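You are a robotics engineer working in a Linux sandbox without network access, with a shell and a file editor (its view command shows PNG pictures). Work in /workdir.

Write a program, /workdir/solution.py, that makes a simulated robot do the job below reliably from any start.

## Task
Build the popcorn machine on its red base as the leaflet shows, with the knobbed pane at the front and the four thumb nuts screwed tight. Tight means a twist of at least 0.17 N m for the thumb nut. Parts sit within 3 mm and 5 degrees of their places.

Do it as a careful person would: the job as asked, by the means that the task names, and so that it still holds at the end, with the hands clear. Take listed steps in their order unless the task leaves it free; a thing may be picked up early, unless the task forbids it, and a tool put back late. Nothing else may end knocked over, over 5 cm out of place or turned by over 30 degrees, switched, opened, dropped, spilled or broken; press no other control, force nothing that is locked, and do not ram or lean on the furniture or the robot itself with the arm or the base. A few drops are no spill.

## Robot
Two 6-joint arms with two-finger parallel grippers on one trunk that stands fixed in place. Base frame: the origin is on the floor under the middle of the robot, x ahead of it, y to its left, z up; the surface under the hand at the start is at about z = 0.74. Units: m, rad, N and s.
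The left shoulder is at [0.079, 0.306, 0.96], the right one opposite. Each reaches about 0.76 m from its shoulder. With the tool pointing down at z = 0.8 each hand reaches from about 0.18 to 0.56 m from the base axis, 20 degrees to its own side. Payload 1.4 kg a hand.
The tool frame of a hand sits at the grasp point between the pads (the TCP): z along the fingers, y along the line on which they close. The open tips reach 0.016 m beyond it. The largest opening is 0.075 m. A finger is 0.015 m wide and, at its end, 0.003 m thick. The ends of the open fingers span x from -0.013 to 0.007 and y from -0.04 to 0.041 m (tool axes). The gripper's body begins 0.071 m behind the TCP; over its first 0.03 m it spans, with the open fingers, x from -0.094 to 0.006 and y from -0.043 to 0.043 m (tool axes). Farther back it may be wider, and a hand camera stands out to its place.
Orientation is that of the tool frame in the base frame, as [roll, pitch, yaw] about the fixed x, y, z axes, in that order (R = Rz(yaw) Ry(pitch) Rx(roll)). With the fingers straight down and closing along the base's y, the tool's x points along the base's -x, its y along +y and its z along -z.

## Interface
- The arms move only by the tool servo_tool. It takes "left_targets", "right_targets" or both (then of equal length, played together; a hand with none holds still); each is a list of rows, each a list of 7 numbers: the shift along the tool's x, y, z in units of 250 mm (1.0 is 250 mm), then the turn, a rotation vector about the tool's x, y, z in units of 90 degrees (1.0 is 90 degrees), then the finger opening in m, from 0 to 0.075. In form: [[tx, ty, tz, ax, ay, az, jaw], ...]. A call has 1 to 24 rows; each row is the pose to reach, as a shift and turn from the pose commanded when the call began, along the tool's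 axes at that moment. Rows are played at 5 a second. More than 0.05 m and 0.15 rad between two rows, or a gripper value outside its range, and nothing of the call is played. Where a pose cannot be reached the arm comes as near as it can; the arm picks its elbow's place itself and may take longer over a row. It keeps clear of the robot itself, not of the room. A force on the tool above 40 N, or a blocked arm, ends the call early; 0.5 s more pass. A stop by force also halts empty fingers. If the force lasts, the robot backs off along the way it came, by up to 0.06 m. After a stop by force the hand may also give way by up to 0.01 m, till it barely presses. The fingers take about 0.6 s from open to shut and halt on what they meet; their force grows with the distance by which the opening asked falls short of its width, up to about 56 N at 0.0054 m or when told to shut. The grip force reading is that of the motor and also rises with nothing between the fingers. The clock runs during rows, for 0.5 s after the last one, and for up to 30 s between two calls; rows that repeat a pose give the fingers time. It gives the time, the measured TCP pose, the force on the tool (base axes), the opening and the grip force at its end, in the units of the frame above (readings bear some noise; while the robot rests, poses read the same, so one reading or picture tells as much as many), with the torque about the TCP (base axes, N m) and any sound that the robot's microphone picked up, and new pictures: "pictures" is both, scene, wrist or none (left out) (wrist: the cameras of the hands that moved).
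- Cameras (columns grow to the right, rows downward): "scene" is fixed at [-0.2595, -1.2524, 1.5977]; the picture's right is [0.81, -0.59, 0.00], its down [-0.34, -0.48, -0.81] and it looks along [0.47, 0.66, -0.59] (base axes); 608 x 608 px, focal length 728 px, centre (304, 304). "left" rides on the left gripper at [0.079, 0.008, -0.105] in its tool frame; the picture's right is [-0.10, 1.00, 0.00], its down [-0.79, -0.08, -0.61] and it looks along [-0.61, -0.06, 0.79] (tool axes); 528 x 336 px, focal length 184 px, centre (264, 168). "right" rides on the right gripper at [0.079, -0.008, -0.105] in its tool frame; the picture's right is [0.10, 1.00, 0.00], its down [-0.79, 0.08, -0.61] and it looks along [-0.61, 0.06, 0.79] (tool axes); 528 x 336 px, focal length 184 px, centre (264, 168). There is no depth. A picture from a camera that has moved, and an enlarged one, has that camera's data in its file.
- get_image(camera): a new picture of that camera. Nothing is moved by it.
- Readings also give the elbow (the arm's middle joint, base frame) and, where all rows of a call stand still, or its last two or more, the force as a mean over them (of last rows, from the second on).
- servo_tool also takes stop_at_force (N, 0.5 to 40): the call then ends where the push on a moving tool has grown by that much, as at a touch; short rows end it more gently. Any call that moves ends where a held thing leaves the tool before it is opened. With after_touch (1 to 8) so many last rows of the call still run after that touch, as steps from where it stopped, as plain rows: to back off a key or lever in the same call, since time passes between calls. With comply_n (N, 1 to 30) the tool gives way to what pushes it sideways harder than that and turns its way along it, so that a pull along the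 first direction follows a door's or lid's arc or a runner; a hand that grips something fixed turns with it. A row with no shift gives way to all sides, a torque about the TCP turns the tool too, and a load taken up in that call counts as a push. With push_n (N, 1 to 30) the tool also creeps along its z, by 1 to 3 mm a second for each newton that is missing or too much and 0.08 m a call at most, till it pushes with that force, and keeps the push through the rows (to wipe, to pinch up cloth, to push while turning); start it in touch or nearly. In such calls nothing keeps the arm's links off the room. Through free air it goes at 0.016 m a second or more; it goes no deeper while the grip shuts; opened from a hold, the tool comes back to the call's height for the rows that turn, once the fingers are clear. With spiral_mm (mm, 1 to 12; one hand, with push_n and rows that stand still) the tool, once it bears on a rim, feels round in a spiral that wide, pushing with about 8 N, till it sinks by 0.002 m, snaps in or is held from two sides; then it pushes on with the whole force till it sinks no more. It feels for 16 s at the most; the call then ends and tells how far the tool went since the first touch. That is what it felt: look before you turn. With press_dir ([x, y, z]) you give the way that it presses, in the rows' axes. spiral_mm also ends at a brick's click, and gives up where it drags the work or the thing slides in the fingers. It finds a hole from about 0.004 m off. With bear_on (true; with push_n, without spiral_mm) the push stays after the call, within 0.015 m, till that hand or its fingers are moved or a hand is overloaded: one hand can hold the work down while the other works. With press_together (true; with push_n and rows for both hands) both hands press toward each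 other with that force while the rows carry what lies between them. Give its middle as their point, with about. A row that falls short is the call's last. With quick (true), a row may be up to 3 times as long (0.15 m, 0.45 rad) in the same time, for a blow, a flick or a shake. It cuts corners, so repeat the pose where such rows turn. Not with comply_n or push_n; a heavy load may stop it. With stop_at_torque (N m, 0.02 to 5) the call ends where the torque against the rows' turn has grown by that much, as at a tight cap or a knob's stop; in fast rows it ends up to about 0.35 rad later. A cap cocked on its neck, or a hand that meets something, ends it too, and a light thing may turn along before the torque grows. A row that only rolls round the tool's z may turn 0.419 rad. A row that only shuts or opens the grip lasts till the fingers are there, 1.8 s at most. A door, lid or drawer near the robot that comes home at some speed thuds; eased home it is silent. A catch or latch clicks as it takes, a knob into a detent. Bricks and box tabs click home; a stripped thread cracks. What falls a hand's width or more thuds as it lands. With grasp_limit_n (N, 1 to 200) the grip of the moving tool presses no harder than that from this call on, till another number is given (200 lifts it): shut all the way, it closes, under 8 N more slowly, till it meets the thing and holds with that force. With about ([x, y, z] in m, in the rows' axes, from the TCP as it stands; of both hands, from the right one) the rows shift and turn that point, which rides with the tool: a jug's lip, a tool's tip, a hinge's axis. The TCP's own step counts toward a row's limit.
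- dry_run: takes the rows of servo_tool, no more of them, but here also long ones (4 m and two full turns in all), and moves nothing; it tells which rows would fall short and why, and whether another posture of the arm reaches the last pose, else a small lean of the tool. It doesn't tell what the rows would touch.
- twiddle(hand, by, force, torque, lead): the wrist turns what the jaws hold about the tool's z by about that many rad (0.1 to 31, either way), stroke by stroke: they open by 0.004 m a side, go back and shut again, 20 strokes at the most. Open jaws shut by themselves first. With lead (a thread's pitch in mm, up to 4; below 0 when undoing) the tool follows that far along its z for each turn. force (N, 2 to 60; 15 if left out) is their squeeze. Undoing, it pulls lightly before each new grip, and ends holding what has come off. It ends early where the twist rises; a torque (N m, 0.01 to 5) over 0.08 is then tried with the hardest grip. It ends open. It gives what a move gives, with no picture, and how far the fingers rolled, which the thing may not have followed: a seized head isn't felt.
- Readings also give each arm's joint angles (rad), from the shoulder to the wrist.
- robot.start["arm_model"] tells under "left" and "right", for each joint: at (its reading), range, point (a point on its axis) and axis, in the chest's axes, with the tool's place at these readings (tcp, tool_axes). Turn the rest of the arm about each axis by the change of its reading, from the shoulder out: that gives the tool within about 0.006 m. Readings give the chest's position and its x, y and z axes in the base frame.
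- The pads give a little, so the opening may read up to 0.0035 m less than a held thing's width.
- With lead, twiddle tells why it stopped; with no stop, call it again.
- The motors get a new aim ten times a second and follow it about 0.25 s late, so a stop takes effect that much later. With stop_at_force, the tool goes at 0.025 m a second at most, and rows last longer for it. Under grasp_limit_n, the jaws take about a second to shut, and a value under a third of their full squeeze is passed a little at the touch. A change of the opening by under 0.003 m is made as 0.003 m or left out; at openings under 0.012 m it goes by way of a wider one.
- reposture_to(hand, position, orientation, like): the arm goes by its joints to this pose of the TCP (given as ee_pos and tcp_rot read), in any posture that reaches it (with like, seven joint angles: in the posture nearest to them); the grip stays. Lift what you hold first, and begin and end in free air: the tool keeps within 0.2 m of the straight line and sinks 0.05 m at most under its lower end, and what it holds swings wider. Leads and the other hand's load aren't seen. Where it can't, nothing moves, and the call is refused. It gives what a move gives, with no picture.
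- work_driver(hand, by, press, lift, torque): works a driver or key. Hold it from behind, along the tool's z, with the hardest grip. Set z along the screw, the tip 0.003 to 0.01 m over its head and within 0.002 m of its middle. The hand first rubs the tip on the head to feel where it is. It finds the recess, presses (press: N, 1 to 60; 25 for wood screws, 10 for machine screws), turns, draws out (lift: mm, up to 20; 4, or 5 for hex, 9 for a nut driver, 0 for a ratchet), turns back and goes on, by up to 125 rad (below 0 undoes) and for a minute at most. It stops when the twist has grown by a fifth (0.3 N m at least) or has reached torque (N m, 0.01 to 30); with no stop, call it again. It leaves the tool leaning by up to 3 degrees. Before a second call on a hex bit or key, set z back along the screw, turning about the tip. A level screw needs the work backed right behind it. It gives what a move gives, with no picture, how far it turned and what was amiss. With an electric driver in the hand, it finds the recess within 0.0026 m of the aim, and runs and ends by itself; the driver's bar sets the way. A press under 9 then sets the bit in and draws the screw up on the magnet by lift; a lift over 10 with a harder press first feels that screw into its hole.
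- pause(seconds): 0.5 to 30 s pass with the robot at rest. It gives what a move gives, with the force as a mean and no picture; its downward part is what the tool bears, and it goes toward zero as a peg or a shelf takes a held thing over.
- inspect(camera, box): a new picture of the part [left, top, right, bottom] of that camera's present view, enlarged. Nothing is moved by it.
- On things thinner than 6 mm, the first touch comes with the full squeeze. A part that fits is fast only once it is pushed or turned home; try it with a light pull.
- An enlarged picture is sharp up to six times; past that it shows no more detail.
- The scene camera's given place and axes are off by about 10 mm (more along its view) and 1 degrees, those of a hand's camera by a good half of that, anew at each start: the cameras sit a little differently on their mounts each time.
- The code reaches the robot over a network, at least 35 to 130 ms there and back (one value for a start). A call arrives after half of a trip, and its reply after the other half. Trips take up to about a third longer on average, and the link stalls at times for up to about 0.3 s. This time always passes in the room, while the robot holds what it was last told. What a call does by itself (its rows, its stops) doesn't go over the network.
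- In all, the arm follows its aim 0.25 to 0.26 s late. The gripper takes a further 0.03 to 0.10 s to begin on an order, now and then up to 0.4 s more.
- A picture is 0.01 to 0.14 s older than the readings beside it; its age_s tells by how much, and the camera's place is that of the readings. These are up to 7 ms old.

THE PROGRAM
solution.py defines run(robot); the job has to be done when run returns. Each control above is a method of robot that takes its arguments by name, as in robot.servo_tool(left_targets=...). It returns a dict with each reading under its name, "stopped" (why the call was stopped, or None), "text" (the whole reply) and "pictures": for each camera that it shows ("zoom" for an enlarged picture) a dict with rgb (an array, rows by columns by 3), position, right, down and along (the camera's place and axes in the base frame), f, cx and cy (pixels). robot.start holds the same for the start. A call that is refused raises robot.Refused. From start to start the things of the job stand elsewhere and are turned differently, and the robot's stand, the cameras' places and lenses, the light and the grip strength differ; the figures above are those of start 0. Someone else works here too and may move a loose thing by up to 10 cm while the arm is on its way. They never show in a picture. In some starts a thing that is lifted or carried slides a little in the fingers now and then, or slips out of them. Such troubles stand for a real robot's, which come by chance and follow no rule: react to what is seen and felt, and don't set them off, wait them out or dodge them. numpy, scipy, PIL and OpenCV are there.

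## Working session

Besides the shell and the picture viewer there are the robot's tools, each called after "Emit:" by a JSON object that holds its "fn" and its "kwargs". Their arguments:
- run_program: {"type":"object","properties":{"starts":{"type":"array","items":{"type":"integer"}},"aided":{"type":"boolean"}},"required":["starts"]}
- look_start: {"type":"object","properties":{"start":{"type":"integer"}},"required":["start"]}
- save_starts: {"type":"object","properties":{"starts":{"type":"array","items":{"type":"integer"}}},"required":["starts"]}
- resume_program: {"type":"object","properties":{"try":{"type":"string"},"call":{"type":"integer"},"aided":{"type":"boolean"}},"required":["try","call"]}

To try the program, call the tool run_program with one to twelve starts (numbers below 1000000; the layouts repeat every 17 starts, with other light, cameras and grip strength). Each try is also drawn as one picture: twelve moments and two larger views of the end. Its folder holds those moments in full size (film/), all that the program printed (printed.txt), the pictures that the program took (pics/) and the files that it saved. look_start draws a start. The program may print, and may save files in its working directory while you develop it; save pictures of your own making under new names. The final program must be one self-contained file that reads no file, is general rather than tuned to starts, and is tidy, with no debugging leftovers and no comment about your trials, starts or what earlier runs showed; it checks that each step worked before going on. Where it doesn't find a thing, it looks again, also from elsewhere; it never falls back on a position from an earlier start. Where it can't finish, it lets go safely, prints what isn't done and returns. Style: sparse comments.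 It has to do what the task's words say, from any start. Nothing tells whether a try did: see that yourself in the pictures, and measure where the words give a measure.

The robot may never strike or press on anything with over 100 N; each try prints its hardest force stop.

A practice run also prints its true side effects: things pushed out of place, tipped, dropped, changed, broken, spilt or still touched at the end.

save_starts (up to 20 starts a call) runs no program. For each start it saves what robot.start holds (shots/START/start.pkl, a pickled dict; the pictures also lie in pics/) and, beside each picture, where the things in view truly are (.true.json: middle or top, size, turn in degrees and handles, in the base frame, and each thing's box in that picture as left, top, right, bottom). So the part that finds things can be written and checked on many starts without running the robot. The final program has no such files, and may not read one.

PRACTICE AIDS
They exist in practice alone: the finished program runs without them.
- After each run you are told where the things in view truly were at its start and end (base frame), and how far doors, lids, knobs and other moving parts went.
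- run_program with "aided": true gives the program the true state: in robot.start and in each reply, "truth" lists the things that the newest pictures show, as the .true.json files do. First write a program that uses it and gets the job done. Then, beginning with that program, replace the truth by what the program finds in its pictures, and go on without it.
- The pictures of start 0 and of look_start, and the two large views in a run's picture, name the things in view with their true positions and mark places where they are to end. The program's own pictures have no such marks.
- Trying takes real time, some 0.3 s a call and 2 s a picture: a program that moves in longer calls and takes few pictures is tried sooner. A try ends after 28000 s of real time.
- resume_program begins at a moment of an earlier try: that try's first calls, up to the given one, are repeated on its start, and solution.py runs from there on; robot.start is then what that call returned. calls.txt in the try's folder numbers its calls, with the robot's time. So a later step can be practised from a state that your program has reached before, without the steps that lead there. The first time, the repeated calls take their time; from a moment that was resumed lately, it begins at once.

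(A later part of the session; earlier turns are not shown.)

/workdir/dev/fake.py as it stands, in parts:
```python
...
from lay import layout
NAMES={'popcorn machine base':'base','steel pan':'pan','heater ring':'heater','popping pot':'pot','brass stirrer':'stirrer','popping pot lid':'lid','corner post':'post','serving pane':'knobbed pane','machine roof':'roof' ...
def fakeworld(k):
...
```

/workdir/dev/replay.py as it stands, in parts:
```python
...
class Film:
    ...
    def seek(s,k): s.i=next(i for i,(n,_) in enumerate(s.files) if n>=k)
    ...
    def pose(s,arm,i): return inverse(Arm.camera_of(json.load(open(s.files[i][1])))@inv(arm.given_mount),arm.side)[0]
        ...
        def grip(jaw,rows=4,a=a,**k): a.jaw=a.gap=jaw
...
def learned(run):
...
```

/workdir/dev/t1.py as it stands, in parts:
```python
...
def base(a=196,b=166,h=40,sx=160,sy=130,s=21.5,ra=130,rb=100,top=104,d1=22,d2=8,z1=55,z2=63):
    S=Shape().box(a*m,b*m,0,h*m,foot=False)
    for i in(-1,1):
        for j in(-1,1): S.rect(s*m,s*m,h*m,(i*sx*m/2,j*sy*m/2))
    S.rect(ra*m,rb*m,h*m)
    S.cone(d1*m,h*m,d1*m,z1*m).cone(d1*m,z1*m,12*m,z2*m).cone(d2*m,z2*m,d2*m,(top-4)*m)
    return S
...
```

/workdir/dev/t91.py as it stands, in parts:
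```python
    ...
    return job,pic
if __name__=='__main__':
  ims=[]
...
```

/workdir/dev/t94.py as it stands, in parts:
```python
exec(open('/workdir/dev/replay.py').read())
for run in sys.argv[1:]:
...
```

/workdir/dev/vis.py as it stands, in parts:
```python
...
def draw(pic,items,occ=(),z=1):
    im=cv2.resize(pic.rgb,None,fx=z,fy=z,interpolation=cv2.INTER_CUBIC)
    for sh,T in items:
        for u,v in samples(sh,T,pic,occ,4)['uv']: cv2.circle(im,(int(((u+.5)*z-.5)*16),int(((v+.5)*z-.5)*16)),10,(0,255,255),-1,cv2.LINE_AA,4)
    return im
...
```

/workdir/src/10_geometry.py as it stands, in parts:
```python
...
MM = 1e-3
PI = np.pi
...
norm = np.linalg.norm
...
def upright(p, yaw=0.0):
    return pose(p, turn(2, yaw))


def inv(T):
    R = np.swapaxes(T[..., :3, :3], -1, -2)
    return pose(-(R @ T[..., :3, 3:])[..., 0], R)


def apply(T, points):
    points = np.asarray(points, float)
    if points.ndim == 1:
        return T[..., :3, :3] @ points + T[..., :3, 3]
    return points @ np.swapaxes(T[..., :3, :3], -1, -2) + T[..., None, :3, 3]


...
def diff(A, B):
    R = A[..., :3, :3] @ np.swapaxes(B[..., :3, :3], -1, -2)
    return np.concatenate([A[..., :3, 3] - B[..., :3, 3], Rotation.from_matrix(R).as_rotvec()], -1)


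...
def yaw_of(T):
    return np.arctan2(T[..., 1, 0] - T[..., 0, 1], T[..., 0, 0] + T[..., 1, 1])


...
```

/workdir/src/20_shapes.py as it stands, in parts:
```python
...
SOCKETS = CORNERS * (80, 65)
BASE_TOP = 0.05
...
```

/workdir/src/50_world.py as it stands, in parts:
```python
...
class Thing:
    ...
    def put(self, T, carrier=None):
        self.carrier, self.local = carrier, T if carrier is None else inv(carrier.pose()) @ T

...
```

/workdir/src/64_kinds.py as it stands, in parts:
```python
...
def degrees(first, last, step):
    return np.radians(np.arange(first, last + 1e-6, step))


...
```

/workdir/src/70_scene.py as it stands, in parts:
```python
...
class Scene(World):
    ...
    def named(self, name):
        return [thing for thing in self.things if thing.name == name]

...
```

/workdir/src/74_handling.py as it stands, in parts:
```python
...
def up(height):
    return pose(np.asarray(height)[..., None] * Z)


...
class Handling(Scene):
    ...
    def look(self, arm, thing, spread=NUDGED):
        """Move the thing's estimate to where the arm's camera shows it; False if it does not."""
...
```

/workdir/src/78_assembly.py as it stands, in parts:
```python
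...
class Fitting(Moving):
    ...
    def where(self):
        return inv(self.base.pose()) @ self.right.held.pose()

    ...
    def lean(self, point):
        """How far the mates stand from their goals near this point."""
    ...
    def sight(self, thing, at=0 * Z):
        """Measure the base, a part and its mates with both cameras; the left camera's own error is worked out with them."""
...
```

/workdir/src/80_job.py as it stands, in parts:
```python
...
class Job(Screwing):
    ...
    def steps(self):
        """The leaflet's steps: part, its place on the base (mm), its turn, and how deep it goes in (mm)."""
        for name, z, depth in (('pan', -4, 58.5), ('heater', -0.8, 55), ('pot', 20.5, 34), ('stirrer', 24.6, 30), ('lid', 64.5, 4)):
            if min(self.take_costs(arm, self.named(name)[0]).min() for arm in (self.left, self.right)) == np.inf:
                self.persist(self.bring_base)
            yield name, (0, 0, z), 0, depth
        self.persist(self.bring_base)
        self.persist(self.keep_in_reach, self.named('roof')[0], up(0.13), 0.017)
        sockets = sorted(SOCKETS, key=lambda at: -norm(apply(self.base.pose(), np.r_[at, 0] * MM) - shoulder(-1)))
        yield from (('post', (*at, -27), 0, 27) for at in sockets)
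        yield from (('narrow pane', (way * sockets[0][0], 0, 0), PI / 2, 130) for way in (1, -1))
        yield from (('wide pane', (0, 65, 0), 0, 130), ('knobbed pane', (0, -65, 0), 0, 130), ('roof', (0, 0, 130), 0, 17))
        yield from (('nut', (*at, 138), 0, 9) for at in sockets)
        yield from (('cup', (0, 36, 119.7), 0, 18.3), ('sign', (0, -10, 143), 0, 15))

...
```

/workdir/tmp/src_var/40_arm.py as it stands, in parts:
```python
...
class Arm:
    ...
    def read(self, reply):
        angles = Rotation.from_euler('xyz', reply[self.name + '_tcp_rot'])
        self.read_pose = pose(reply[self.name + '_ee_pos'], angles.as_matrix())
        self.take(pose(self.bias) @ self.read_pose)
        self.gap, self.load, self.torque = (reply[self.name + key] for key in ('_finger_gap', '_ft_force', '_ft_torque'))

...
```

View /workdir/tmp/y.png

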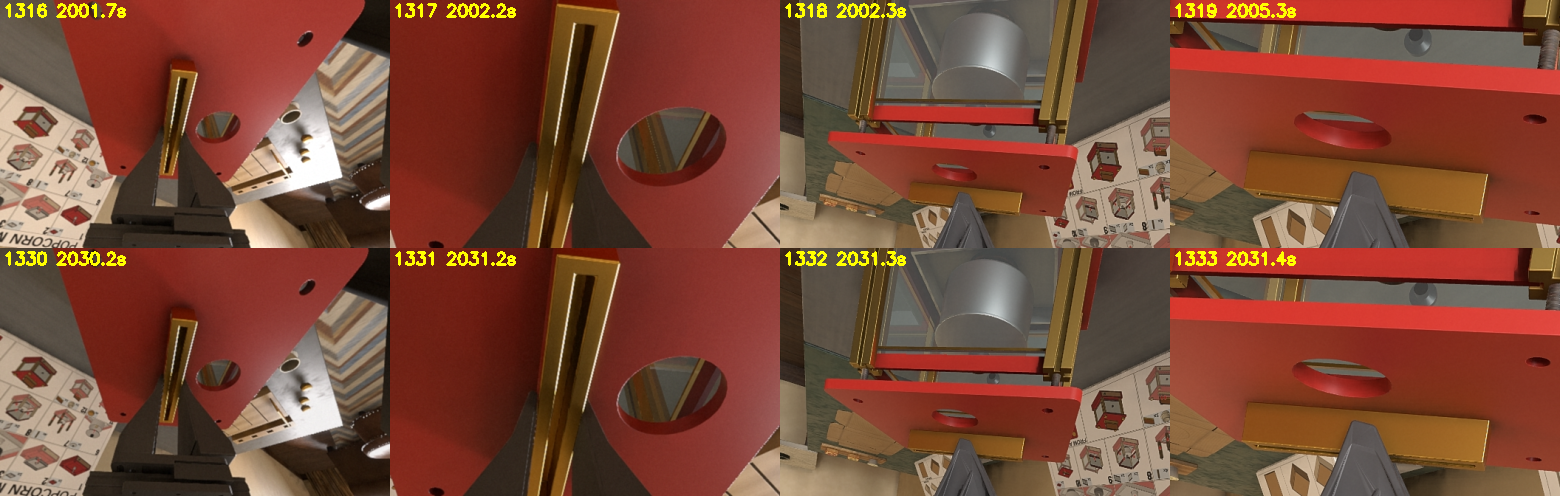

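View /workdir/tmp/x.png

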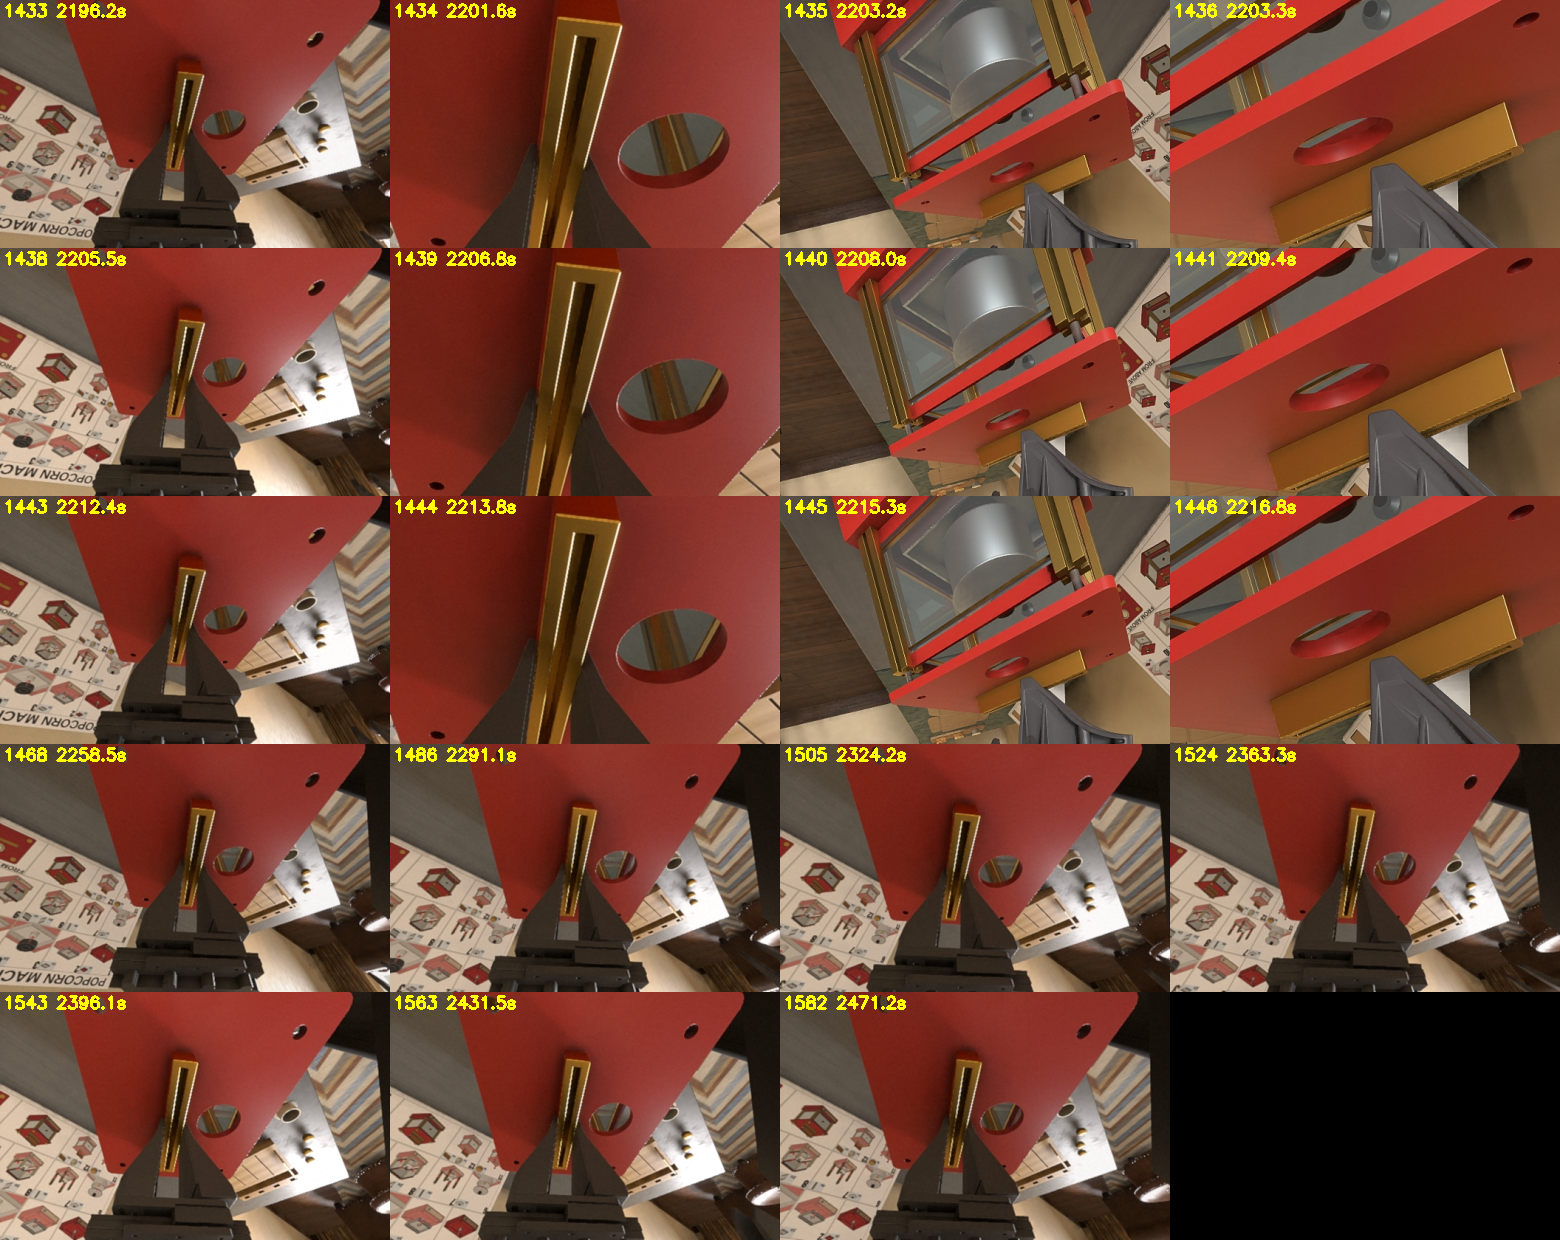

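```bash
cd /workdir && cat > dev/t95.py <<'E'
exec(open('/workdir/dev/replay.py').read())
def build(run,base,yaw,upto):
    job,film=learned(run);B=upright((*base,job.table+BASE_TOP),np.radians(yaw));job.base.put(B)
    steps=[('pan',(0,0,-4),0),('heater',(0,0,-.8),0),('pot',(0,0,20.5),0),('stirrer',(0,0,24.6),0),('lid',(0,0,64.5),0)]+[('post',(*a,-27),0) for a in SOCKETS]+[('narrow pane',(w*80,0,0),PI/2) for w in(1,-1)]+[('wide pane',(0,65,0),0),('knobbed pane',(0,-65,0),0),('roof',(0,0,130),0)]+[('nut',(*a,138),0) for a in SOCKETS]+[('cup',(0,36,119.7),0)]
    for n,at,y in steps[:upto]:
        t=next(t for t in job.named(n) if not t.fitted);t.carrier=job.base;t.local=t.goal=upright(np.array(at)*MM,y);t.fitted=True
    return job,film
def hold(job,th,T):
    a=job.right;g=inv(T)@a.pose();th.grip=th.kind.grips[norm(diff(th.kind.grips,g)*(1,1,1,.1,.1,.1),axis=1).argmin()];th.carrier=a;th.local=inv(th.grip);a.held=th;a.gap=th.kind.width;a.jaw=0
    print('grip',th.grip[:3,3]*1000,np.degrees(np.arccos(-th.grip[2,2])),diff(g,th.grip)*1000)
def idx(film,k): return next(i for i,(n,_) in enumerate(film.files) if n==k)
if __name__=='__main__':
    job,film=build('043_start115',(.413,-.330),40,13);th=job.named('roof')[0];goal=up(.13);R,L=job.right,job.left
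    print('offset',R.offset*1000,R.give*1000,R.shift*1000,L.offset*1000,job.table)
    job.mates=job.named('post')
    R.q=film.pose(R,idx(film,1306));hold(job,th,job.base.pose()@up(.032)@goal)
    for k in(1302,1306,1311,1316,1330,1346,1350,1357,1362,1376,1382,1387,1400,1405,1412,1419,1433,1438,1443,1468,1486,1505,1524,1543,1563,1582):
        film.seek(k);R.q=film.pose(R,film.i)
        if k in(1302,1346) or k>1450: job.look(R,th);tag='look '
        else:
            L.q=film.pose(L,film.i+2);n=len(OVER);job.sight(th);tag='sight'
        print(k,tag,'at',diff(job.where(),goal)*1000,'hand',diff(inv(th.grip),th.local)*1000,'base',job.base.pose()[:3,3]*1000,'%.1f'%np.degrees(yaw_of(job.base.pose())),'q',np.degrees(R.q).round())
        if tag=='sight': print('       ',' '.join('%s %.2f'%(o[0][:4]+o[0][-1],o[4]) for o in OVER[n:]),'leans',[(job.lean(apply(m.goal,.174*Z))[:2]*1000).round(1).tolist() for m in job.mates])
E
python dev/t95.py
```

```text
offset [ -9.8 -10.6   6.5  -9.8 -40.5  13.3] [0.  0.6 1.1 3.4 2.8 0. ] [ 0.6 -4.1  0.2] [  9.4  -3.6   2.4 -10.5 -11.3  18.8] 0.7386903485451081
grip [  0. -10.  27.] 10.000000000000012 [-0.6 -0.4  2.2  0.9 23.7 23. ]
1302 look  at [ -5.9  -0.4  36.6 -11.3  -5.5  -0.6] hand [-0.1 -0.2 -3.7 -4.2 20.1 -5.8] base [ 413.  -330.   788.7] 40.0 q [ -3.  20.  79.  75.  -4. -45.]
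1306 sight at [-0.3  3.3 32.6 -6.9  1.2 12.1] hand [-0.1 -0.1 -3.8 -6.2 22.9 -7. ] base [ 414.5 -332.8  786.6] 40.2 q [ -3.  21.  78.  75.  -4. -45.]
        baser 0.00 postr 0.00 postr 0.00 postr 0.00 postr 0.00 roofr 0.75 basel 0.78 postl 0.70 postl 0.71 postl 0.53 postl 0.46 roofl 0.56 leans [[-0.1, 0.4], [-1.2, -1.1], [0.1, -0.2], [-0.2, 0.2]]
1311 sight at [  1.5   1.4  17.9 -10.7  -3.2  10.5] hand [-0.1 -0.1 -3.7 -6.2 20.1 -6.7] base [ 414.6 -335.   786.3] 40.3 q [ -3.  21.  82.  71.  -4. -46.]
        baser 0.00 postr 0.00 postr 0.00 postr 0.00 postr 0.00 roofr 0.73 basel 0.82 postl 0.66 postl 0.65 postl 0.00 postl 0.00 roofl 0.67 leans [[-0.1, -0.1], [-0.7, -0.5], [-0.0, -0.0], [0.0, -0.0]]
1316 sight at [ -0.5  -1.   21.3  -0.1 -10.1   5.1] hand [-0.2 -0.1 -3.7 -6.  20.6 -6.9] base [ 415.1 -335.8  785.9] 40.3 q [ -4.  21.  81.  72.  -5. -46.]
        baser 0.00 postr 0.00 postr 0.00 postr 0.00 postr 0.00 roofr 0.77 basel 0.78 postl 0.67 postl 0.60 postl 0.00 postl 0.90 roofl 0.68 leans [[-0.1, 0.2], [-1.5, -0.5], [-0.0, -0.0], [0.7, -0.0]]
1330 sight at [ 3.4  5.3 32.7  8.   5.5  1. ] hand [-0.2 -0.2 -3.6 -2.1 10.3 -8.4] base [ 412.7 -340.5  774.1] 40.4 q [ -4.  21.  81.  72.  -4. -45.]
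        baser 0.00 postr 0.00 postr 0.00 postr 0.00 postr 0.00 roofr 0.70 basel 0.78 postl 0.38 postl 0.48 postl 0.00 postl 0.00 roofl 0.55 leans [[-1.0, 1.6], [1.4, -0.8], [-0.0, -0.0], [-0.0, 0.0]]
1346 look  at [-0.4 -0.3 49.6  5.7 12.1  5.1] hand [-0.7 -0.4 -3.5  0.4 -6.5 -7.4] base [ 412.7 -340.5  774.1] 40.4 q [ -5.  21.  78.  75.  -5. -47.]
1350 sight at [-0.   1.8 26.1 -4.7  1.   9. ] hand [-0.7 -0.2 -3.3 -2.3 -5.  -6.9] base [ 414.2 -343.4  781.6] 40.0 q [ -5.  20.  82.  71.  -5. -47.]
        baser 0.00 postr 0.00 postr 0.00 postr 0.00 postr 0.00 roofr 0.75 basel 0.64 postl 0.61 postl 0.49 postl 0.00 postl 0.62 roofl 0.65 leans [[3.3, -1.3], [-0.1, 0.2], [-0.0, -0.0], [-0.6, 0.0]]
1357 sight at [-1.2 -2.8 22.3 -4.6 -2.4 10.2] hand [-0.7 -0.2 -3.3 -1.1 -4.6 -8. ] base [ 414.8 -341.7  782. ] 39.6 q [ -5.  21.  82.  70.  -5. -47.]
        baser 0.00 postr 0.00 postr 0.00 postr 0.00 postr 0.00 roofr 0.75 basel 0.64 postl 0.66 postl 0.52 postl 0.00 postl 0.74 roofl 0.67 leans [[2.6, -0.6], [0.1, -0.0], [-0.0, -0.0], [-0.6, 0.0]]
1362 sight at [ -0.9  -0.4  24.  -11.5   0.4   7.3] hand [-0.7 -0.1 -3.2 -3.6 -5.6 -7.6] base [ 414.9 -343.   780.2] 39.5 q [ -5.  20.  83.  70.  -5. -47.]
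        baser 0.00 postr 0.00 postr 0.00 postr 0.00 postr 0.00 roofr 0.74 basel 0.65 postl 0.62 postl 0.53 postl 0.00 postl 0.65 roofl 0.71 leans [[2.8, -0.7], [-0.8, 0.6], [-0.0, -0.0], [-0.9, 0.1]]
1376 sight at [ 1.3 -1.3 23.2 -8.2  1.9 11.8] hand [ -1.1  -0.2  -3.1  -0.7 -26.6  -4.5] base [ 414.  -343.9  780.7] 39.3 q [ -6.  20.  83.  69.  -6. -47.]
        baser 0.00 postr 0.00 postr 0.00 postr 0.00 postr 0.00 roofr 0.75 basel 0.63 postl 0.65 postl 0.56 postl 0.00 postl 0.77 roofl 0.71 leans [[2.9, -0.5], [-1.9, 1.5], [-0.0, -0.0], [0.1, -0.0]]
1382 sight at [-1.6 -3.1 22.8 -5.2  2.4  6.4] hand [ -1.3  -0.2  -3.    0.2 -30.8  -4.5] base [ 413.8 -343.7  780.9] 39.1 q [ -6.  20.  84.  68.  -6. -47.]
        baser 0.00 postr 0.00 postr 0.00 postr 0.00 postr 0.00 roofr 0.74 basel 0.54 postl 0.67 postl 0.49 postl 0.00 postl 0.77 roofl 0.70 leans [[2.8, -0.3], [-1.4, 1.2], [-0.0, -0.0], [-0.3, 0.0]]
1387 sight at [-2.9 -0.6 22.9 -4.3  3.6  3.6] hand [ -1.4  -0.3  -2.9   2.8 -36.   -5.7] base [ 413.5 -343.8  781.2] 39.0 q [ -6.  19.  85.  68.  -6. -46.]
        baser 0.00 postr 0.00 postr 0.00 postr 0.00 postr 0.00 roofr 0.74 basel 0.58 postl 0.64 postl 0.58 postl 0.00 postl 0.73 roofl 0.68 leans [[3.3, 0.0], [-3.2, 2.5], [-0.0, -0.0], [-0.6, 0.0]]
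1400 sight at [-2.7 -2.  21.5 -4.6 -4.2  0.3] hand [ -1.2   0.   -2.5  -9.3 -37.4  -6.5] base [ 414.6 -342.   781.9] 39.0 q [ -6.  19.  84.  68.  -7. -46.]
        baser 0.00 postr 0.00 postr 0.00 postr 0.00 postr 0.00 roofr 0.73 basel 0.59 postl 0.67 postl 0.54 postl 0.00 postl 0.67 roofl 0.67 leans [[1.8, 0.0], [-0.0, 0.1], [-0.0, -0.0], [0.5, -0.0]]
1405 sight at [-1.7 -0.8 22.9 -1.1 -3.6  0.7] hand [ -1.1   0.1  -2.5 -14.4 -30.   -5.8] base [ 415.1 -341.5  780.8] 38.9 q [ -6.  20.  83.  69.  -7. -46.]
        baser 0.00 postr 0.00 postr 0.00 postr 0.00 postr 0.00 roofr 0.72 basel 0.53 postl 0.65 postl 0.58 postl 0.00 postl 0.71 roofl 0.70 leans [[2.0, -0.1], [-0.3, 0.4], [-0.0, 0.0], [0.6, -0.0]]
1412 sight at [-1.  -0.3 23.1 -9.6 -1.5 -4.3] hand [ -1.    0.2  -2.5 -17.8 -25.4  -5.1] base [ 415.5 -342.3  779.9] 38.9 q [ -6.  21.  83.  69.  -6. -46.]
        baser 0.00 postr 0.00 postr 0.00 postr 0.00 postr 0.00 roofr 0.74 basel 0.56 postl 0.66 postl 0.58 postl 0.00 postl 0.68 roofl 0.70 leans [[2.8, 0.1], [-0.7, 0.5], [0.0, -0.0], [0.6, -0.0]]
1419 sight at [ -0.2  -2.   23.3 -10.9  -3.4 -18.7] hand [ -0.8   0.3  -2.6 -21.1 -17.1  -4. ] base [ 415.9 -343.1  779.9] 38.9 q [ -6.  21.  82.  70.  -6. -45.]
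        baser 0.00 postr 0.00 postr 0.00 postr 0.00 postr 0.00 roofr 0.76 basel 0.62 postl 0.67 postl 0.53 postl 0.00 postl 0.77 roofl 0.66 leans [[2.4, -0.2], [-0.9, 0.7], [0.0, -0.0], [1.2, -0.0]]
1433 sight at [  6.9  -0.8  23.5  -1.9   1.  -16.1] hand [ -0.8  -0.2  -1.3  -3.1 -27.4  -7.3] base [ 413.8 -342.7  780.5] 39.0 q [ -5.  21.  83.  68.  -6. -44.]
        baser 0.00 postr 0.00 postr 0.00 postr 0.00 postr 0.00 roofr 0.72 basel 0.59 postl 0.61 postl 0.58 postl 0.00 postl 0.66 roofl 0.63 leans [[2.8, 0.2], [-2.3, 2.0], [-0.0, -0.0], [-0.6, 0.0]]
1438 sight at [  2.7   2.8  23.9  -4.3   0.6 -18.3] hand [ -1.1  -0.1  -0.8  -0.7 -33.4  -9.1] base [ 413.5 -342.9  779.9] 39.1 q [ -5.  19.  85.  67.  -6. -44.]
        baser 0.00 postr 0.00 postr 0.00 postr 0.00 postr 0.00 roofr 0.70 basel 0.58 postl 0.62 postl 0.57 postl 0.00 postl 0.77 roofl 0.67 leans [[2.8, 0.4], [-2.9, 2.5], [-0.0, 0.0], [-0.3, 0.0]]
1443 sight at [  2.7   2.9  23.8  -3.6   0.4 -17.5] hand [ -1.   -0.2  -1.    0.5 -33.8  -9.6] base [ 413.7 -342.9  779.6] 39.1 q [ -5.  19.  85.  67.  -6. -45.]
        baser 0.00 postr 0.00 postr 0.00 postr 0.00 postr 0.00 roofr 0.70 basel 0.61 postl 0.61 postl 0.53 postl 0.00 postl 0.74 roofl 0.65 leans [[3.0, 0.4], [-2.8, 2.3], [-0.0, 0.0], [-0.4, 0.0]]
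1468 look  at [-13.    9.2  27.8  42.2   4.8  10.9] hand [  0.7   0.   -1.3 -10.2  44.5  -5. ] base [ 413.7 -342.9  779.6] 39.1 q [ -6.  21.  81.  75.  -5. -47.]
1486 look  at [-9.7  8.2 28.5 49.4  3.9  3.9] hand [  1.8   0.2  -1.7 -17.4 120.9  -8. ] base [ 413.7 -342.9  779.6] 39.1 q [ -4.  26.  75.  80.  -2. -45.]
1505 look  at [ 5.2 -1.5 31.1 21.3 70.6 10.1] hand [ 0.9 -0.1 -1.5 -7.7 52.7 -6.6] base [ 413.7 -342.9  779.6] 39.1 q [ -3.  29.  70.  80.  -1. -44.]
1524 look  at [-8.8  6.4 28.2 47.9  6.  14.6] hand [  2.6  -0.   -2.   -9.9 124.4  -4.8] base [ 413.7 -342.9  779.6] 39.1 q [ -4.  26.  75.  80.  -2. -46.]
1543 look  at [ 3.6 -0.8 29.  24.5 37.6  5.9] hand [  2.   -0.1  -1.6  -8.2 101.3  -6.7] base [ 413.7 -342.9  779.6] 39.1 q [ -3.  29.  71.  80.  -0. -44.]
1563 look  at [-2.3 11.3 30.5 44.7 36.8 21.7] hand [  2.   -0.1  -1.5 -13.3  95.2  -7.2] base [ 413.7 -342.9  779.6] 39.1 q [ -3.  27.  74.  80.  -2. -45.]
1582 look  at [ 6.4  5.1 29.3 43.  28.9 33.9] hand [ 1.6 -0.1 -1.4 -7.  76.3 -6. ] base [ 413.7 -342.9  779.6] 39.1 q [ -3.  28.  72.  79.  -3. -45.]
```

```bash
cd /workdir && cat > dev/t96.py <<'E'
src=open('/workdir/dev/t95.py').read();exec(src[:src.index("if __name__")])
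job,film=build('043_start115',(.413,-.330),40,13);th=job.named('roof')[0];goal=up(.13);R,L=job.right,job.left
job.mates=job.named('post')
R.q=film.pose(R,idx(film,1306));hold(job,th,job.base.pose()@up(.032)@goal);ims=[];B=job.base.pose()
for k in(1306,1316,1330,1362):
    job.base.put(B);film.seek(k);R.q=film.pose(R,film.i);L.q=film.pose(L,film.i+2);n=len(OVER);job.sight(th)
    print(k,job.base.pose()[:3,3]*1000,'eye',(L.pose()@L.mount)[:3,3]*1000)
    im=None
    for o in OVER[n:]:
        if o[0][-1]=='l' and o[4]:
            print('    ',o[0],'%.2f'%o[4],diff(o[2],o[3])*1000,o[2][:3,3]*1000)
            v=o[1][0];d=draw(v,o[2],1.45);b=cv2.resize(v[1].rgb,None,fx=1.45,fy=1.45,interpolation=cv2.INTER_CUBIC)
            im=d if im is None else np.where((abs(d.astype(int)-b).max(2)>8)[...,None],d,im)
    ims.append(im[::-1,::-1,::-1])
cv2.imwrite('/workdir/tmp/x.png',np.vstack([np.hstack(ims[:2]),np.hstack(ims[2:])]))
E
python dev/t96.py; cat src/30_vision.py
```

```text
grip [  0. -10.  27.] 10.000000000000012 [-0.6 -0.4  2.2  0.9 23.7 23. ]
1306 [ 414.9 -332.2  786.7] eye [ 284.7  -37.4 1046.7]
     base/l 0.78 [ 2.9 -4.4  0.6 -0.1 -3.1  0.7] [ 415.9 -334.4  789.3]
     post/l 0.65 [ 0.3 -1.7  0.1  1.9  5.7  4.7] [ 435.2 -234.2  762.5]
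     post/l 0.69 [-0.3 -0.5  0.9 18.8 -0.6  8.8] [ 313.  -337.8  763.3]
     post/l 0.56 [-0.1 -0.  -0.   0.7 -0.3 -0.9] [ 396.9 -436.   762.9]
     post/l 0.44 [-0.   0.1  0.  -0.4 -0.8  1.3] [ 518.7 -332.2  762.8]
     roof/l 0.57 [-1.1  0.9  2.9 -6.6  0.8 -5.4] [ 413.5 -333.2  952.9]
1316 [ 414.1 -333.8  786. ] eye [ 284.9  -37.7 1046.9]
     base/l 0.62 [-0.4 -0.1  0.3 -0.2  0.1  0.3] [ 412.6 -330.1  789. ]
     post/l 0.66 [ 3.  -4.7 -0.1 13.1 10.4  4.2] [ 435.1 -233.5  761.8]
     post/l 0.55 [ 0.2 -1.7  0.9  5.1  2.  12.3] [ 312.3 -337.2  763.7]
     roof/l 0.62 [ -0.3   2.9   3.5 -11.1   0.5  -5.1] [ 417.3 -337.   941.2]
1330 [ 414.6 -332.8  786.4] eye [ 285.   -38.3 1046.9]
     base/l 0.64 [-0.1  0.4  0.3  0.1  0.3  0.8] [ 412.9 -329.6  788.9]
     post/l 0.67 [ 3.1 -4.7  0.7  5.3  4.8  2.1] [ 435.3 -232.9  762.7]
     post/l 0.60 [-0.4  0.2  0.4  6.4  1.6 -1.6] [ 312.9 -335.8  762.9]
     post/l 0.57 [  0.5  -0.3   0.6 -11.5   6.3 -17.5] [ 519.6 -331.9  762.8]
     roof/l 0.68 [ -0.4   1.3   2.9 -10.6   4.6 -11.4] [ 413.9 -335.   939.9]
1362 [ 414.8 -332.8  786.8] eye [ 313.1  -46.3 1037.6]
     base/l 0.83 [ 3.9 -4.   2.8  3.3  6.1  8.1] [ 416.9 -334.   791.4]
     post/l 0.61 [-0.3 -0.4 -0.8 -5.9 -4.   4.3] [ 435.4 -232.8  763.9]
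     post/l 0.61 [-0.1 -0.  -0.   0.3 -4.7  0.1] [ 313.7 -336.9  764.6]
     post/l 0.72 [ 0.1  0.2  0.  -3.2  4.  -1.4] [ 519.9 -331.5  763.9]
     roof/l 0.64 [-0.5  1.9  3.2 -5.8  3.3 -7.1] [ 417.6 -344.7  938.8]
# ---------------------------------------------------------------- pictures

def spread_of(shift, angle):
    """The covariance of a pose, from how far it may be shifted (mm) and turned (mrad) along each axis."""
    return np.diag(np.r_[np.ones(3) * shift, np.ones(3) * angle] * MM) ** 2


def unhidden(points, eye, screens):
    seen = np.ones(len(points), bool)
    for shape, T, grow in screens:
        back = inv(T)
        seen[seen] = ~shape.hides(apply(back, points[seen]), apply(back, eye), grow)
    return seen


def hand_screen(picture, grow=0.003):
    return [(hand_solids(picture.jaw), picture.tool, grow)]


class Picture:
    """A hand camera's picture, with what is known of the hand that took it."""

    def __init__(self, data, arm):
        self.rgb, self.f, self.arm = data['rgb'], data['f'], arm
        self.centre = np.array([data['cx'], data['cy']]) - 0.5
        self.size = np.array(self.rgb.shape[1::-1])
        self.q, self.jaw = arm.q.copy(), arm.gap
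        self.smooth = cv2.GaussianBlur(self.rgb.astype(np.float32), (0, 0), 0.7)
        self.place()

    def place(self):
        self.tool = self.arm.pose(self.q)
        self.T = self.tool @ self.arm.mount

    def project(self, points):
        local = apply(inv(self.T), points)
        return self.centre + self.f * local[..., :2] / np.maximum(local[..., 2:], MM)

    def shows(self, points, screens=()):
        pixels = self.project(points)
        seen = (pixels > 3).all(1) & (pixels < self.size - 4).all(1)
        seen[seen] = unhidden(points[seen], self.T[:3, 3], screens)
        return seen

    def sample(self, pixels):
        pixels = pixels.astype(np.float32)
        return cv2.remap(self.smooth, pixels[..., 0], pixels[..., 1], cv2.INTER_LINEAR, borderMode=cv2.BORDER_REPLICATE)


def edge_points(shape, T, picture, screens, spacing=5):
    """Visible points on the shape's edges: places, pixels and the edges' normals in the picture."""
    ends = apply(T, shape.segments(apply(inv(T), picture.T[:3, 3])))
    pixels = picture.project(ends)
    along = pixels[:, 1] - pixels[:, 0]
    ahead = (apply(inv(picture.T), ends)[..., 2] > 0.01).all(1)
    counts = np.minimum(norm(along, axis=1), 3000) * ahead / spacing
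    total = np.r_[0, np.cumsum(counts)]
    marks = np.arange(0.5, total[-1])
    index = np.searchsorted(total, marks) - 1
    share = ((marks - total[index]) / counts[index])[:, None]
    points = ends[index, 0] + share * (ends[index, 1] - ends[index, 0])
    seen = picture.shows(points, [(shape, T, -0.12 * MM), *screens])
    along = unit(along[index[seen]])
    return points[seen], picture.project(points[seen]), np.c_[-along[:, 1], along[:, 0]]


def edge_candidates(picture, pixels, normals, reach):
    """Offsets and strengths of the picture's edges across each model edge."""
    steps = np.arange(-reach - 1, reach + 2)
    across = pixels[:, None] + steps[:, None] * normals[:, None]
    along = np.c_[normals[:, 1], -normals[:, 0]][:, None]
    left, middle, right = (picture.sample(across + k * along) for k in (-1.5, 0, 1.5))
    profile = (left + middle + right) / 3
    slope = norm(profile[:, 2:] - profile[:, :-2], axis=2) / 2
    askew = (norm(right - left, axis=2)[:, 2:-2] / 3 / (slope[:, 1:-1] + 1)) ** 2
    before, here, after = slope[:, :-2], slope[:, 1:-1], slope[:, 2:]
    peaks = np.where((here > before) & (here >= after), here, 0)
    offsets = steps[2:-2] + 0.5 * (before - after) / np.minimum(before + after - 2 * here, -1e-6)
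    best = np.argsort(-peaks, 1)[:, :6]
    peaks, offsets, askew = (np.take_along_axis(a, best, 1) for a in (peaks, offsets, askew))
    return offsets.clip(-reach, reach), peaks ** 2 / (peaks ** 2 + 20) * (1 + peaks / 100) / (1 + 4 * askew)


def edge_jacobian(picture, T, points, normals):
    local = apply(inv(picture.T), points)
    depth = local[:, 2:]
    rate = np.c_[normals, -(normals * local[:, :2]).sum(1, keepdims=True) / depth] * picture.f / depth @ picture.T[:3, :3].T
    return np.c_[rate, np.cross(points - T[:3, 3], rate)]


def soft_match(misses, strengths, sigma):
    weights = strengths * np.exp(-0.5 * (misses / sigma) ** 2)
    total = weights.sum(1)
    return (weights * misses).sum(1) / (total + 1e-9), total / (total + 0.25) / (4 * max(sigma, 0.7) ** 2)


def refine(views, T, prior, spread, reaches=(12, 5, 3)):
    """Fit a pose to the edges in views of (shape, picture, screens); gives pose, score and the edges' normal equations."""
    stiffness = np.linalg.inv(spread)
    for reach in reaches:
        found = []
        for shape, picture, screens in views:
            points, pixels, normals = edge_points(shape, T, picture, screens)
            if len(points):
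                found.append((edge_jacobian(picture, T, points, normals), *edge_candidates(picture, pixels, normals, reach + 2)))
        if not found:
            return T, 0.0, np.zeros((6, 6)), np.zeros(6)
        J, offsets, strengths = map(np.concatenate, zip(*found))
        step, home = np.zeros(6), diff(prior, T)
        for sigma in np.geomspace(reach / 2, max(reach / 6, 0.6), 8):
            miss, weight = soft_match(offsets - (J @ step)[:, None], strengths, sigma)
            weight *= min(1, 80 / len(weight))
            information = J.T @ (J * weight[:, None])
            step += np.linalg.solve(information + stiffness, J.T @ (weight * miss) + stiffness @ (home - step))
        T = nudge(T, step)
    hits = (strengths.clip(0, 1) * np.exp(-0.5 * ((offsets - (J @ step)[:, None]) / 0.8) ** 2)).max(1)
    # Each degree of freedom counts alike in the score, however few edges pin it down.
    share = np.linalg.det(np.linalg.solve(J.T @ J + 2 * stiffness, J.T @ (J * hits[:, None]) + 2 * stiffness * hits.mean()))
    return T, abs(share) ** (1 / 6) * len(hits) / (len(hits) + 5), information, stiffness @ diff(T, prior)


def edge_field(image, blur):
    """Edge directions as doubled angles, nearly free of contrast."""
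    gx, gy = cv2.Sobel(image, -1, 1, 0) / 8, cv2.Sobel(image, -1, 0, 1) / 8
    xx, xy, yy = (gx * gx).sum(2), (gx * gy).sum(2), (gy * gy).sum(2)
    return cv2.GaussianBlur(np.dstack([xx - yy, 2 * xy]) / (xx + yy + 60)[..., None], (0, 0), blur)


def doubled(normals):
    return np.c_[normals[:, 0] ** 2 - normals[:, 1] ** 2, 2 * normals[:, 0] * normals[:, 1]].astype(np.float32)


def peaks_of(response, count, window):
    response = response.astype(np.float32)
    rows, columns = np.nonzero(response == cv2.dilate(response, np.ones((window, window))))
    best = np.argsort(-response[rows, columns])[:count]
    return np.c_[columns[best], rows[best]]


def shifted(view, T, spread, reach, count=3):
    """Poses near T at which the shape's edges, slid across the picture, fit best."""
    shape, picture, screens = view
    points, pixels, normals = edge_points(shape, T, picture, screens)
    if len(points) < 8:
        return []
    field = np.pad(edge_field(picture.smooth, 2), ((reach, reach), (reach, reach), (0, 0)))
    side = 2 * reach + 1
    response = sum(field[v:v + side, u:u + side] @ n for (u, v), n in zip(pixels.round().astype(int), doubled(normals)))
    J = edge_jacobian(picture, T, points, normals)
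    solve = np.linalg.solve(J.T @ J / len(J) + 4 * np.linalg.inv(spread), J.T @ normals / len(J))
    return [nudge(T, solve @ (peak - reach)) for peak in peaks_of(response, count, 7)]


def merit(result, prior, spread):
    step = diff(result[0], prior)
    return result[1] - 0.004 * step @ np.linalg.solve(spread, step)


def fit(views, prior, spread, reach=40):
    starts = shifted(views[0], prior, spread, reach) + [prior]
    return max((refine(views, T, prior, spread) for T in starts), key=lambda result: merit(result, prior, spread))


def colour_scores(picture, pixels):
    """How much the pixels look like each of COLOURS, judged against the table's grey."""
    r, g, b = np.moveaxis(np.log(picture.sample(pixels) / picture.arm.grey + 0.03), -1, 0)

    def over(value, width=0.07):
        return 0.5 + 0.5 * np.tanh(value / width / 2)

    plain = over(0.3 - abs(r - g)) * over(0.38 - abs(g - b))
    return np.stack([over(r - g - 0.6), over(g - b - 0.5) * over(0.65 - r + g), over(-0.3 - np.maximum(r, g)),
                     over(g - 0.1) * over(0.3 - r + g) * over(0.6 - g + b), plain], -1)


def colour_match(view, T):
    shape, picture, screens = view
    points = apply(T, shape.spots[:, :3])
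    seen = picture.shows(points, [(shape, T, -2.2 * MM), *screens])
    if not seen.any():
        return 0.5
    scores = colour_scores(picture, picture.project(points[seen])[None])[0]
    kinds = shape.spots[seen, 3].astype(int)
    return np.mean([scores[kinds == kind, kind].mean() for kind in set(kinds)])
```

View /workdir/tmp/x.png

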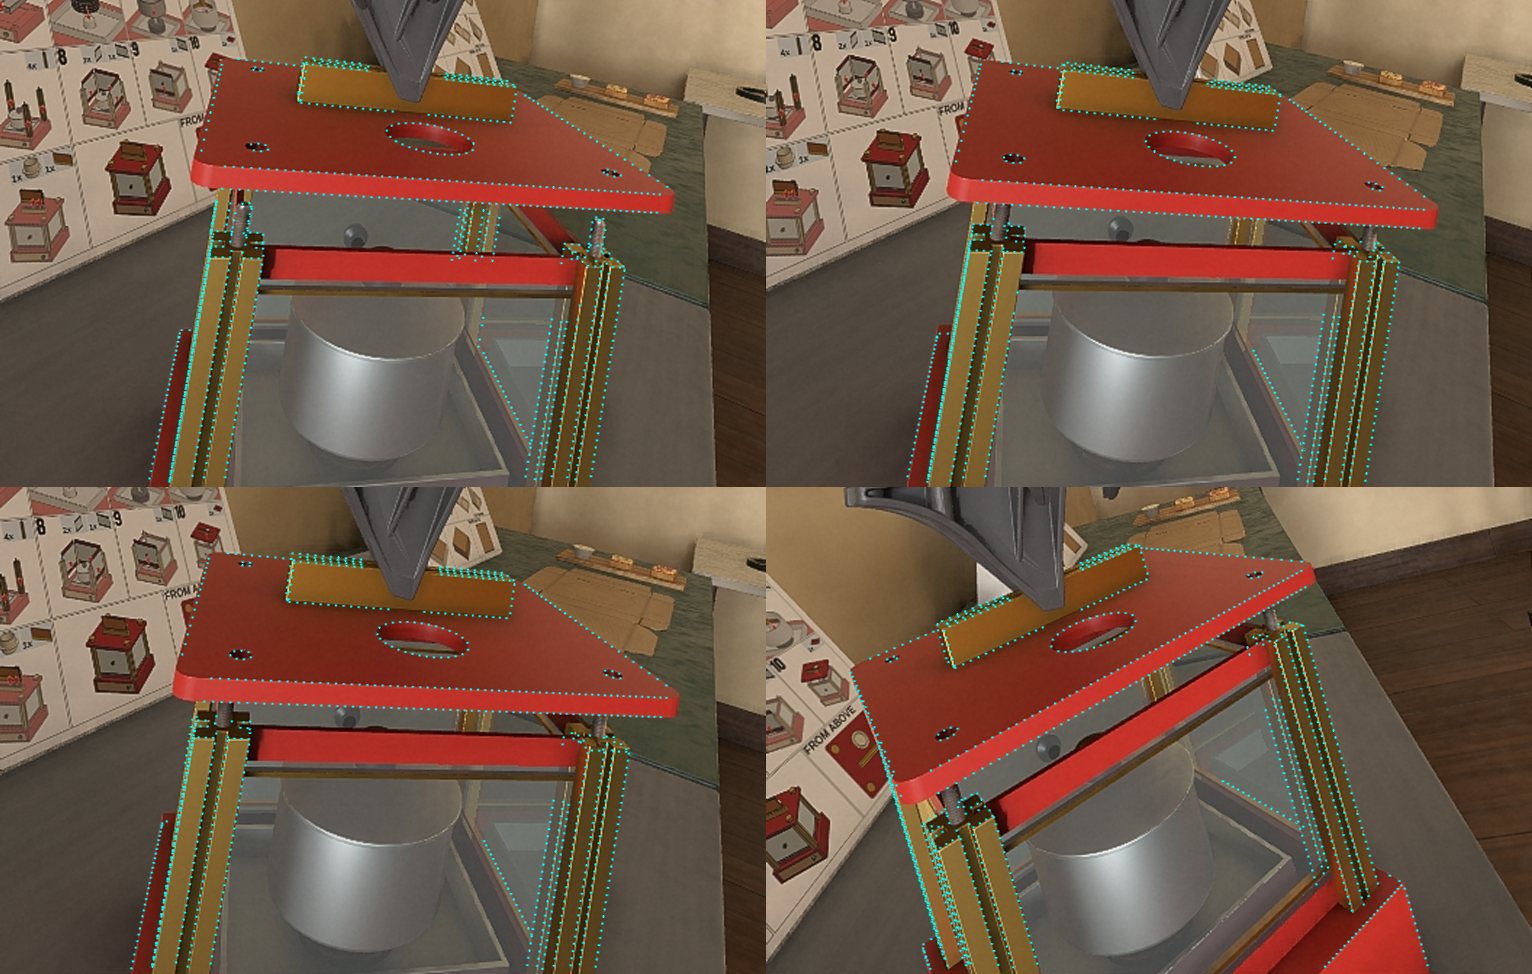

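```bash
cd /workdir && for d in runs/040_start* runs/036_start*; do python - $d <<'E'
import sys,re
d=sys.argv[1];L=open(d+'/log.txt').read().split('\n');on=0;out=[]
for l in L:
    if 'STEP' in l: on='roof' in l
    if on:
        if 'settle' in l: out.append(l.split('settle')[1].split()[0]+':'+l.split('settle')[1].split()[1])
        if 'TROUBLE' in l: out.append('T!'+l.split('TROUBLE')[1][5:25])
        if 'hover' in l: out.append('h')
print(d[5:],' '.join(out)[:230])
E
done; awk '{t=$2; if ($4=="inspect" && t>3000) printf "%s ", $2}' runs/043_start113/calls.txt | cut -c1-1800
```

```text
040_start101 h h h h h 3:-1.5 4:-2.3 5:-2.3 6:-2.2 7:4.5
040_start203 T!roof is not where it h h 3:4.3
040_start204 h h 3:3.1
040_start205 h h 3:2.7 4:7.1
040_start206 h h h 3:-1.8 4:-1.8 5:0.2 6:0.6 7:1.3
040_start207 T!roof is not where it h h h 3:3.0
040_start208 h h h 3:-0.3 4:2.7 5:5.9
040_start209 h h h 3:-0.4 4:-0.4 5:-0.5 6:4.4
040_start210 h h 3:-0.3 4:-0.7 5:6.0
040_start211 h h 3:-3.0 4:-1.7 5:-1.9 6:-1.7 7:-1.6 h 3:-3.6 4:-1.7 5:-1.9 6:-2.2 7:-2.4 h 3:-3.5 4:-1.8 5:-1.7 6:-2.0 7:-1.8 h 3:-3.4 4:-1.0 5:-1.1 6:-0.9 7:-1.2 T!roof did not go in p h h 3:-3.3 4:-2.0 5:-2.5 6:-2.2 7:-2.4 h 3:-5.0 4:-3.8 5:
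040_start212 h h 3:-1.1 4:2.5 5:5.8
040_start213 T!roof is not where it h h 3:2.5 4:7.1
036_start39 T!roof is not where it h h h 3:-1.0 4:3.6
036_start42 h h h h 3:-0.8 4:2.0 5:4.2
036_start48 h h h 3:-1.5 4:-1.0 5:-1.4 6:-1.7 7:-1.8 h 3:-1.3 4:-1.3 5:-1.7 6:-2.1 7:-2.4 h h 3:3.2
036_start50 h h 3:3.2
036_start55 h h 3:-2.6 4:-1.6 5:3.2
036_start57 h h h 3:-1.0 4:4.3
036_start60 h h h 3:-1.3 4:5.4
036_start61 h h 3:-1.7 4:-1.5 5:3.3
036_start64 h h h 3:1.1 4:1.9 5:2.3 6:4.5
036_start66 h h h 3:-0.7 4:5.3
036_start68 h h 3:0.1 4:0.0 5:2.7 6:8.1
036_start70 h h h 3:-5.2 4:-2.0 5:-2.0 6:4.2
3283.7 3285.7 3293.2 3316.9 3319.3 3319.4 3321.6 3321.8 3323.8 3324.0 3324.8 3324.9 3341.0 3341.1 3341.8 3342.0 3361.2 3393.8 3414.8 3452.4 3452.6 3452.9 3453.1 3457.5 3457.7 3458.5 3458.6 3460.9 3461.0 3461.9 3462.1 3463.8 3464.0 3464.9 3465.0 3472.2 3472.4 3473.2 3473.4 3477.4 3477.6 3478.4 3478.5 3494.3 3494.5 3495.3 3495.5 3510.0 3510.2 3511.0 3511.2 3522.3 3522.5 3523.3 3523.5 3525.3 3525.4 3526.3 3526.5 3554.9 3555.1 3555.4 3555.6 3559.2 3559.3 3560.1 3560.2 3562.7 3562.8 3563.8 3564.0 3565.8 3566.0 3566.9 3567.0 3568.8 3569.0 3569.9 3570.1 3571.9 3572.0 3572.9 3573.1 3583.2 3583.4 3584.3 3584.4 3600.1 3600.3 3601.1 3601.3 3614.8 3615.0 3615.8 3616.0 3618.8 3619.0 3619.4 3619.6 3621.6 3621.8 3622.7 3622.8 3628.8 3628.9 3629.8 3630.0 3645.7 3645.8 3646.6 3646.7 3661.7 3661.8 3662.7 3662.8 3693.7 3693.9 3694.3 3694.4 3699.2 3699.3 3699.9 3700.0 3702.3 3702.4 3703.4 3703.5 3705.3 3705.4 3706.3 3706.5 3709.3 3709.5 3710.3 3710.5 3716.6 3716.7 3717.6 3717.8 3721.7 3721.9 3722.7 3722.9 3726.7 3726.9 3727.7 3727.9 3731.9 3732.1 3733.0 3733.1 3782.4 3782.6 3783.4 3783.5 3818.2 3818.4 3819.2 3819.4 3826.4 3826.6 3827.0 3827.2 3829.6 3829.8 3830.5 3830.7 3833.6 3833.8 3834.6 3834.7 3843.7 3843.8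 3844.7 3844.9 3857.2 3857.4 3857.8 3858.0 3861.9 3862.0 3862.9 3863.1 3867.1 3867.3 3868.2 3868.4 3886.6 3886.8 3887.8 3888.0 3895.9 3896.1 3896.9 3897.1 3899.0 3899.1 3900.1 3900.2 3914.8 3914.9 3915.8 3916.0 3920.0 3920.1 3921.0 3921.1 3925.1 3925.3 3926.2 3926.3 3930.2 3930.4 3931.2 3931.4 3962.3 3962.5 3963.0 3963.1 3969.4 3969.6 3970.0 3970.1 3972.5 3972.7 3973.6 3973.7 3979.8 3979.9 3980.8 3980.9 3984.8 3984.9 3985.8 3985.9 3989.8 3990.0 3990.8 3991.0 3994.9 3995.1 3995.9 3996.1 4022.6 4022.8 4023.2 4023.3 4029.2 4029.3 4030.2 4030.4 4033.2 4033.3 4033.8 4034.0 4036.2 4036.4 4
```

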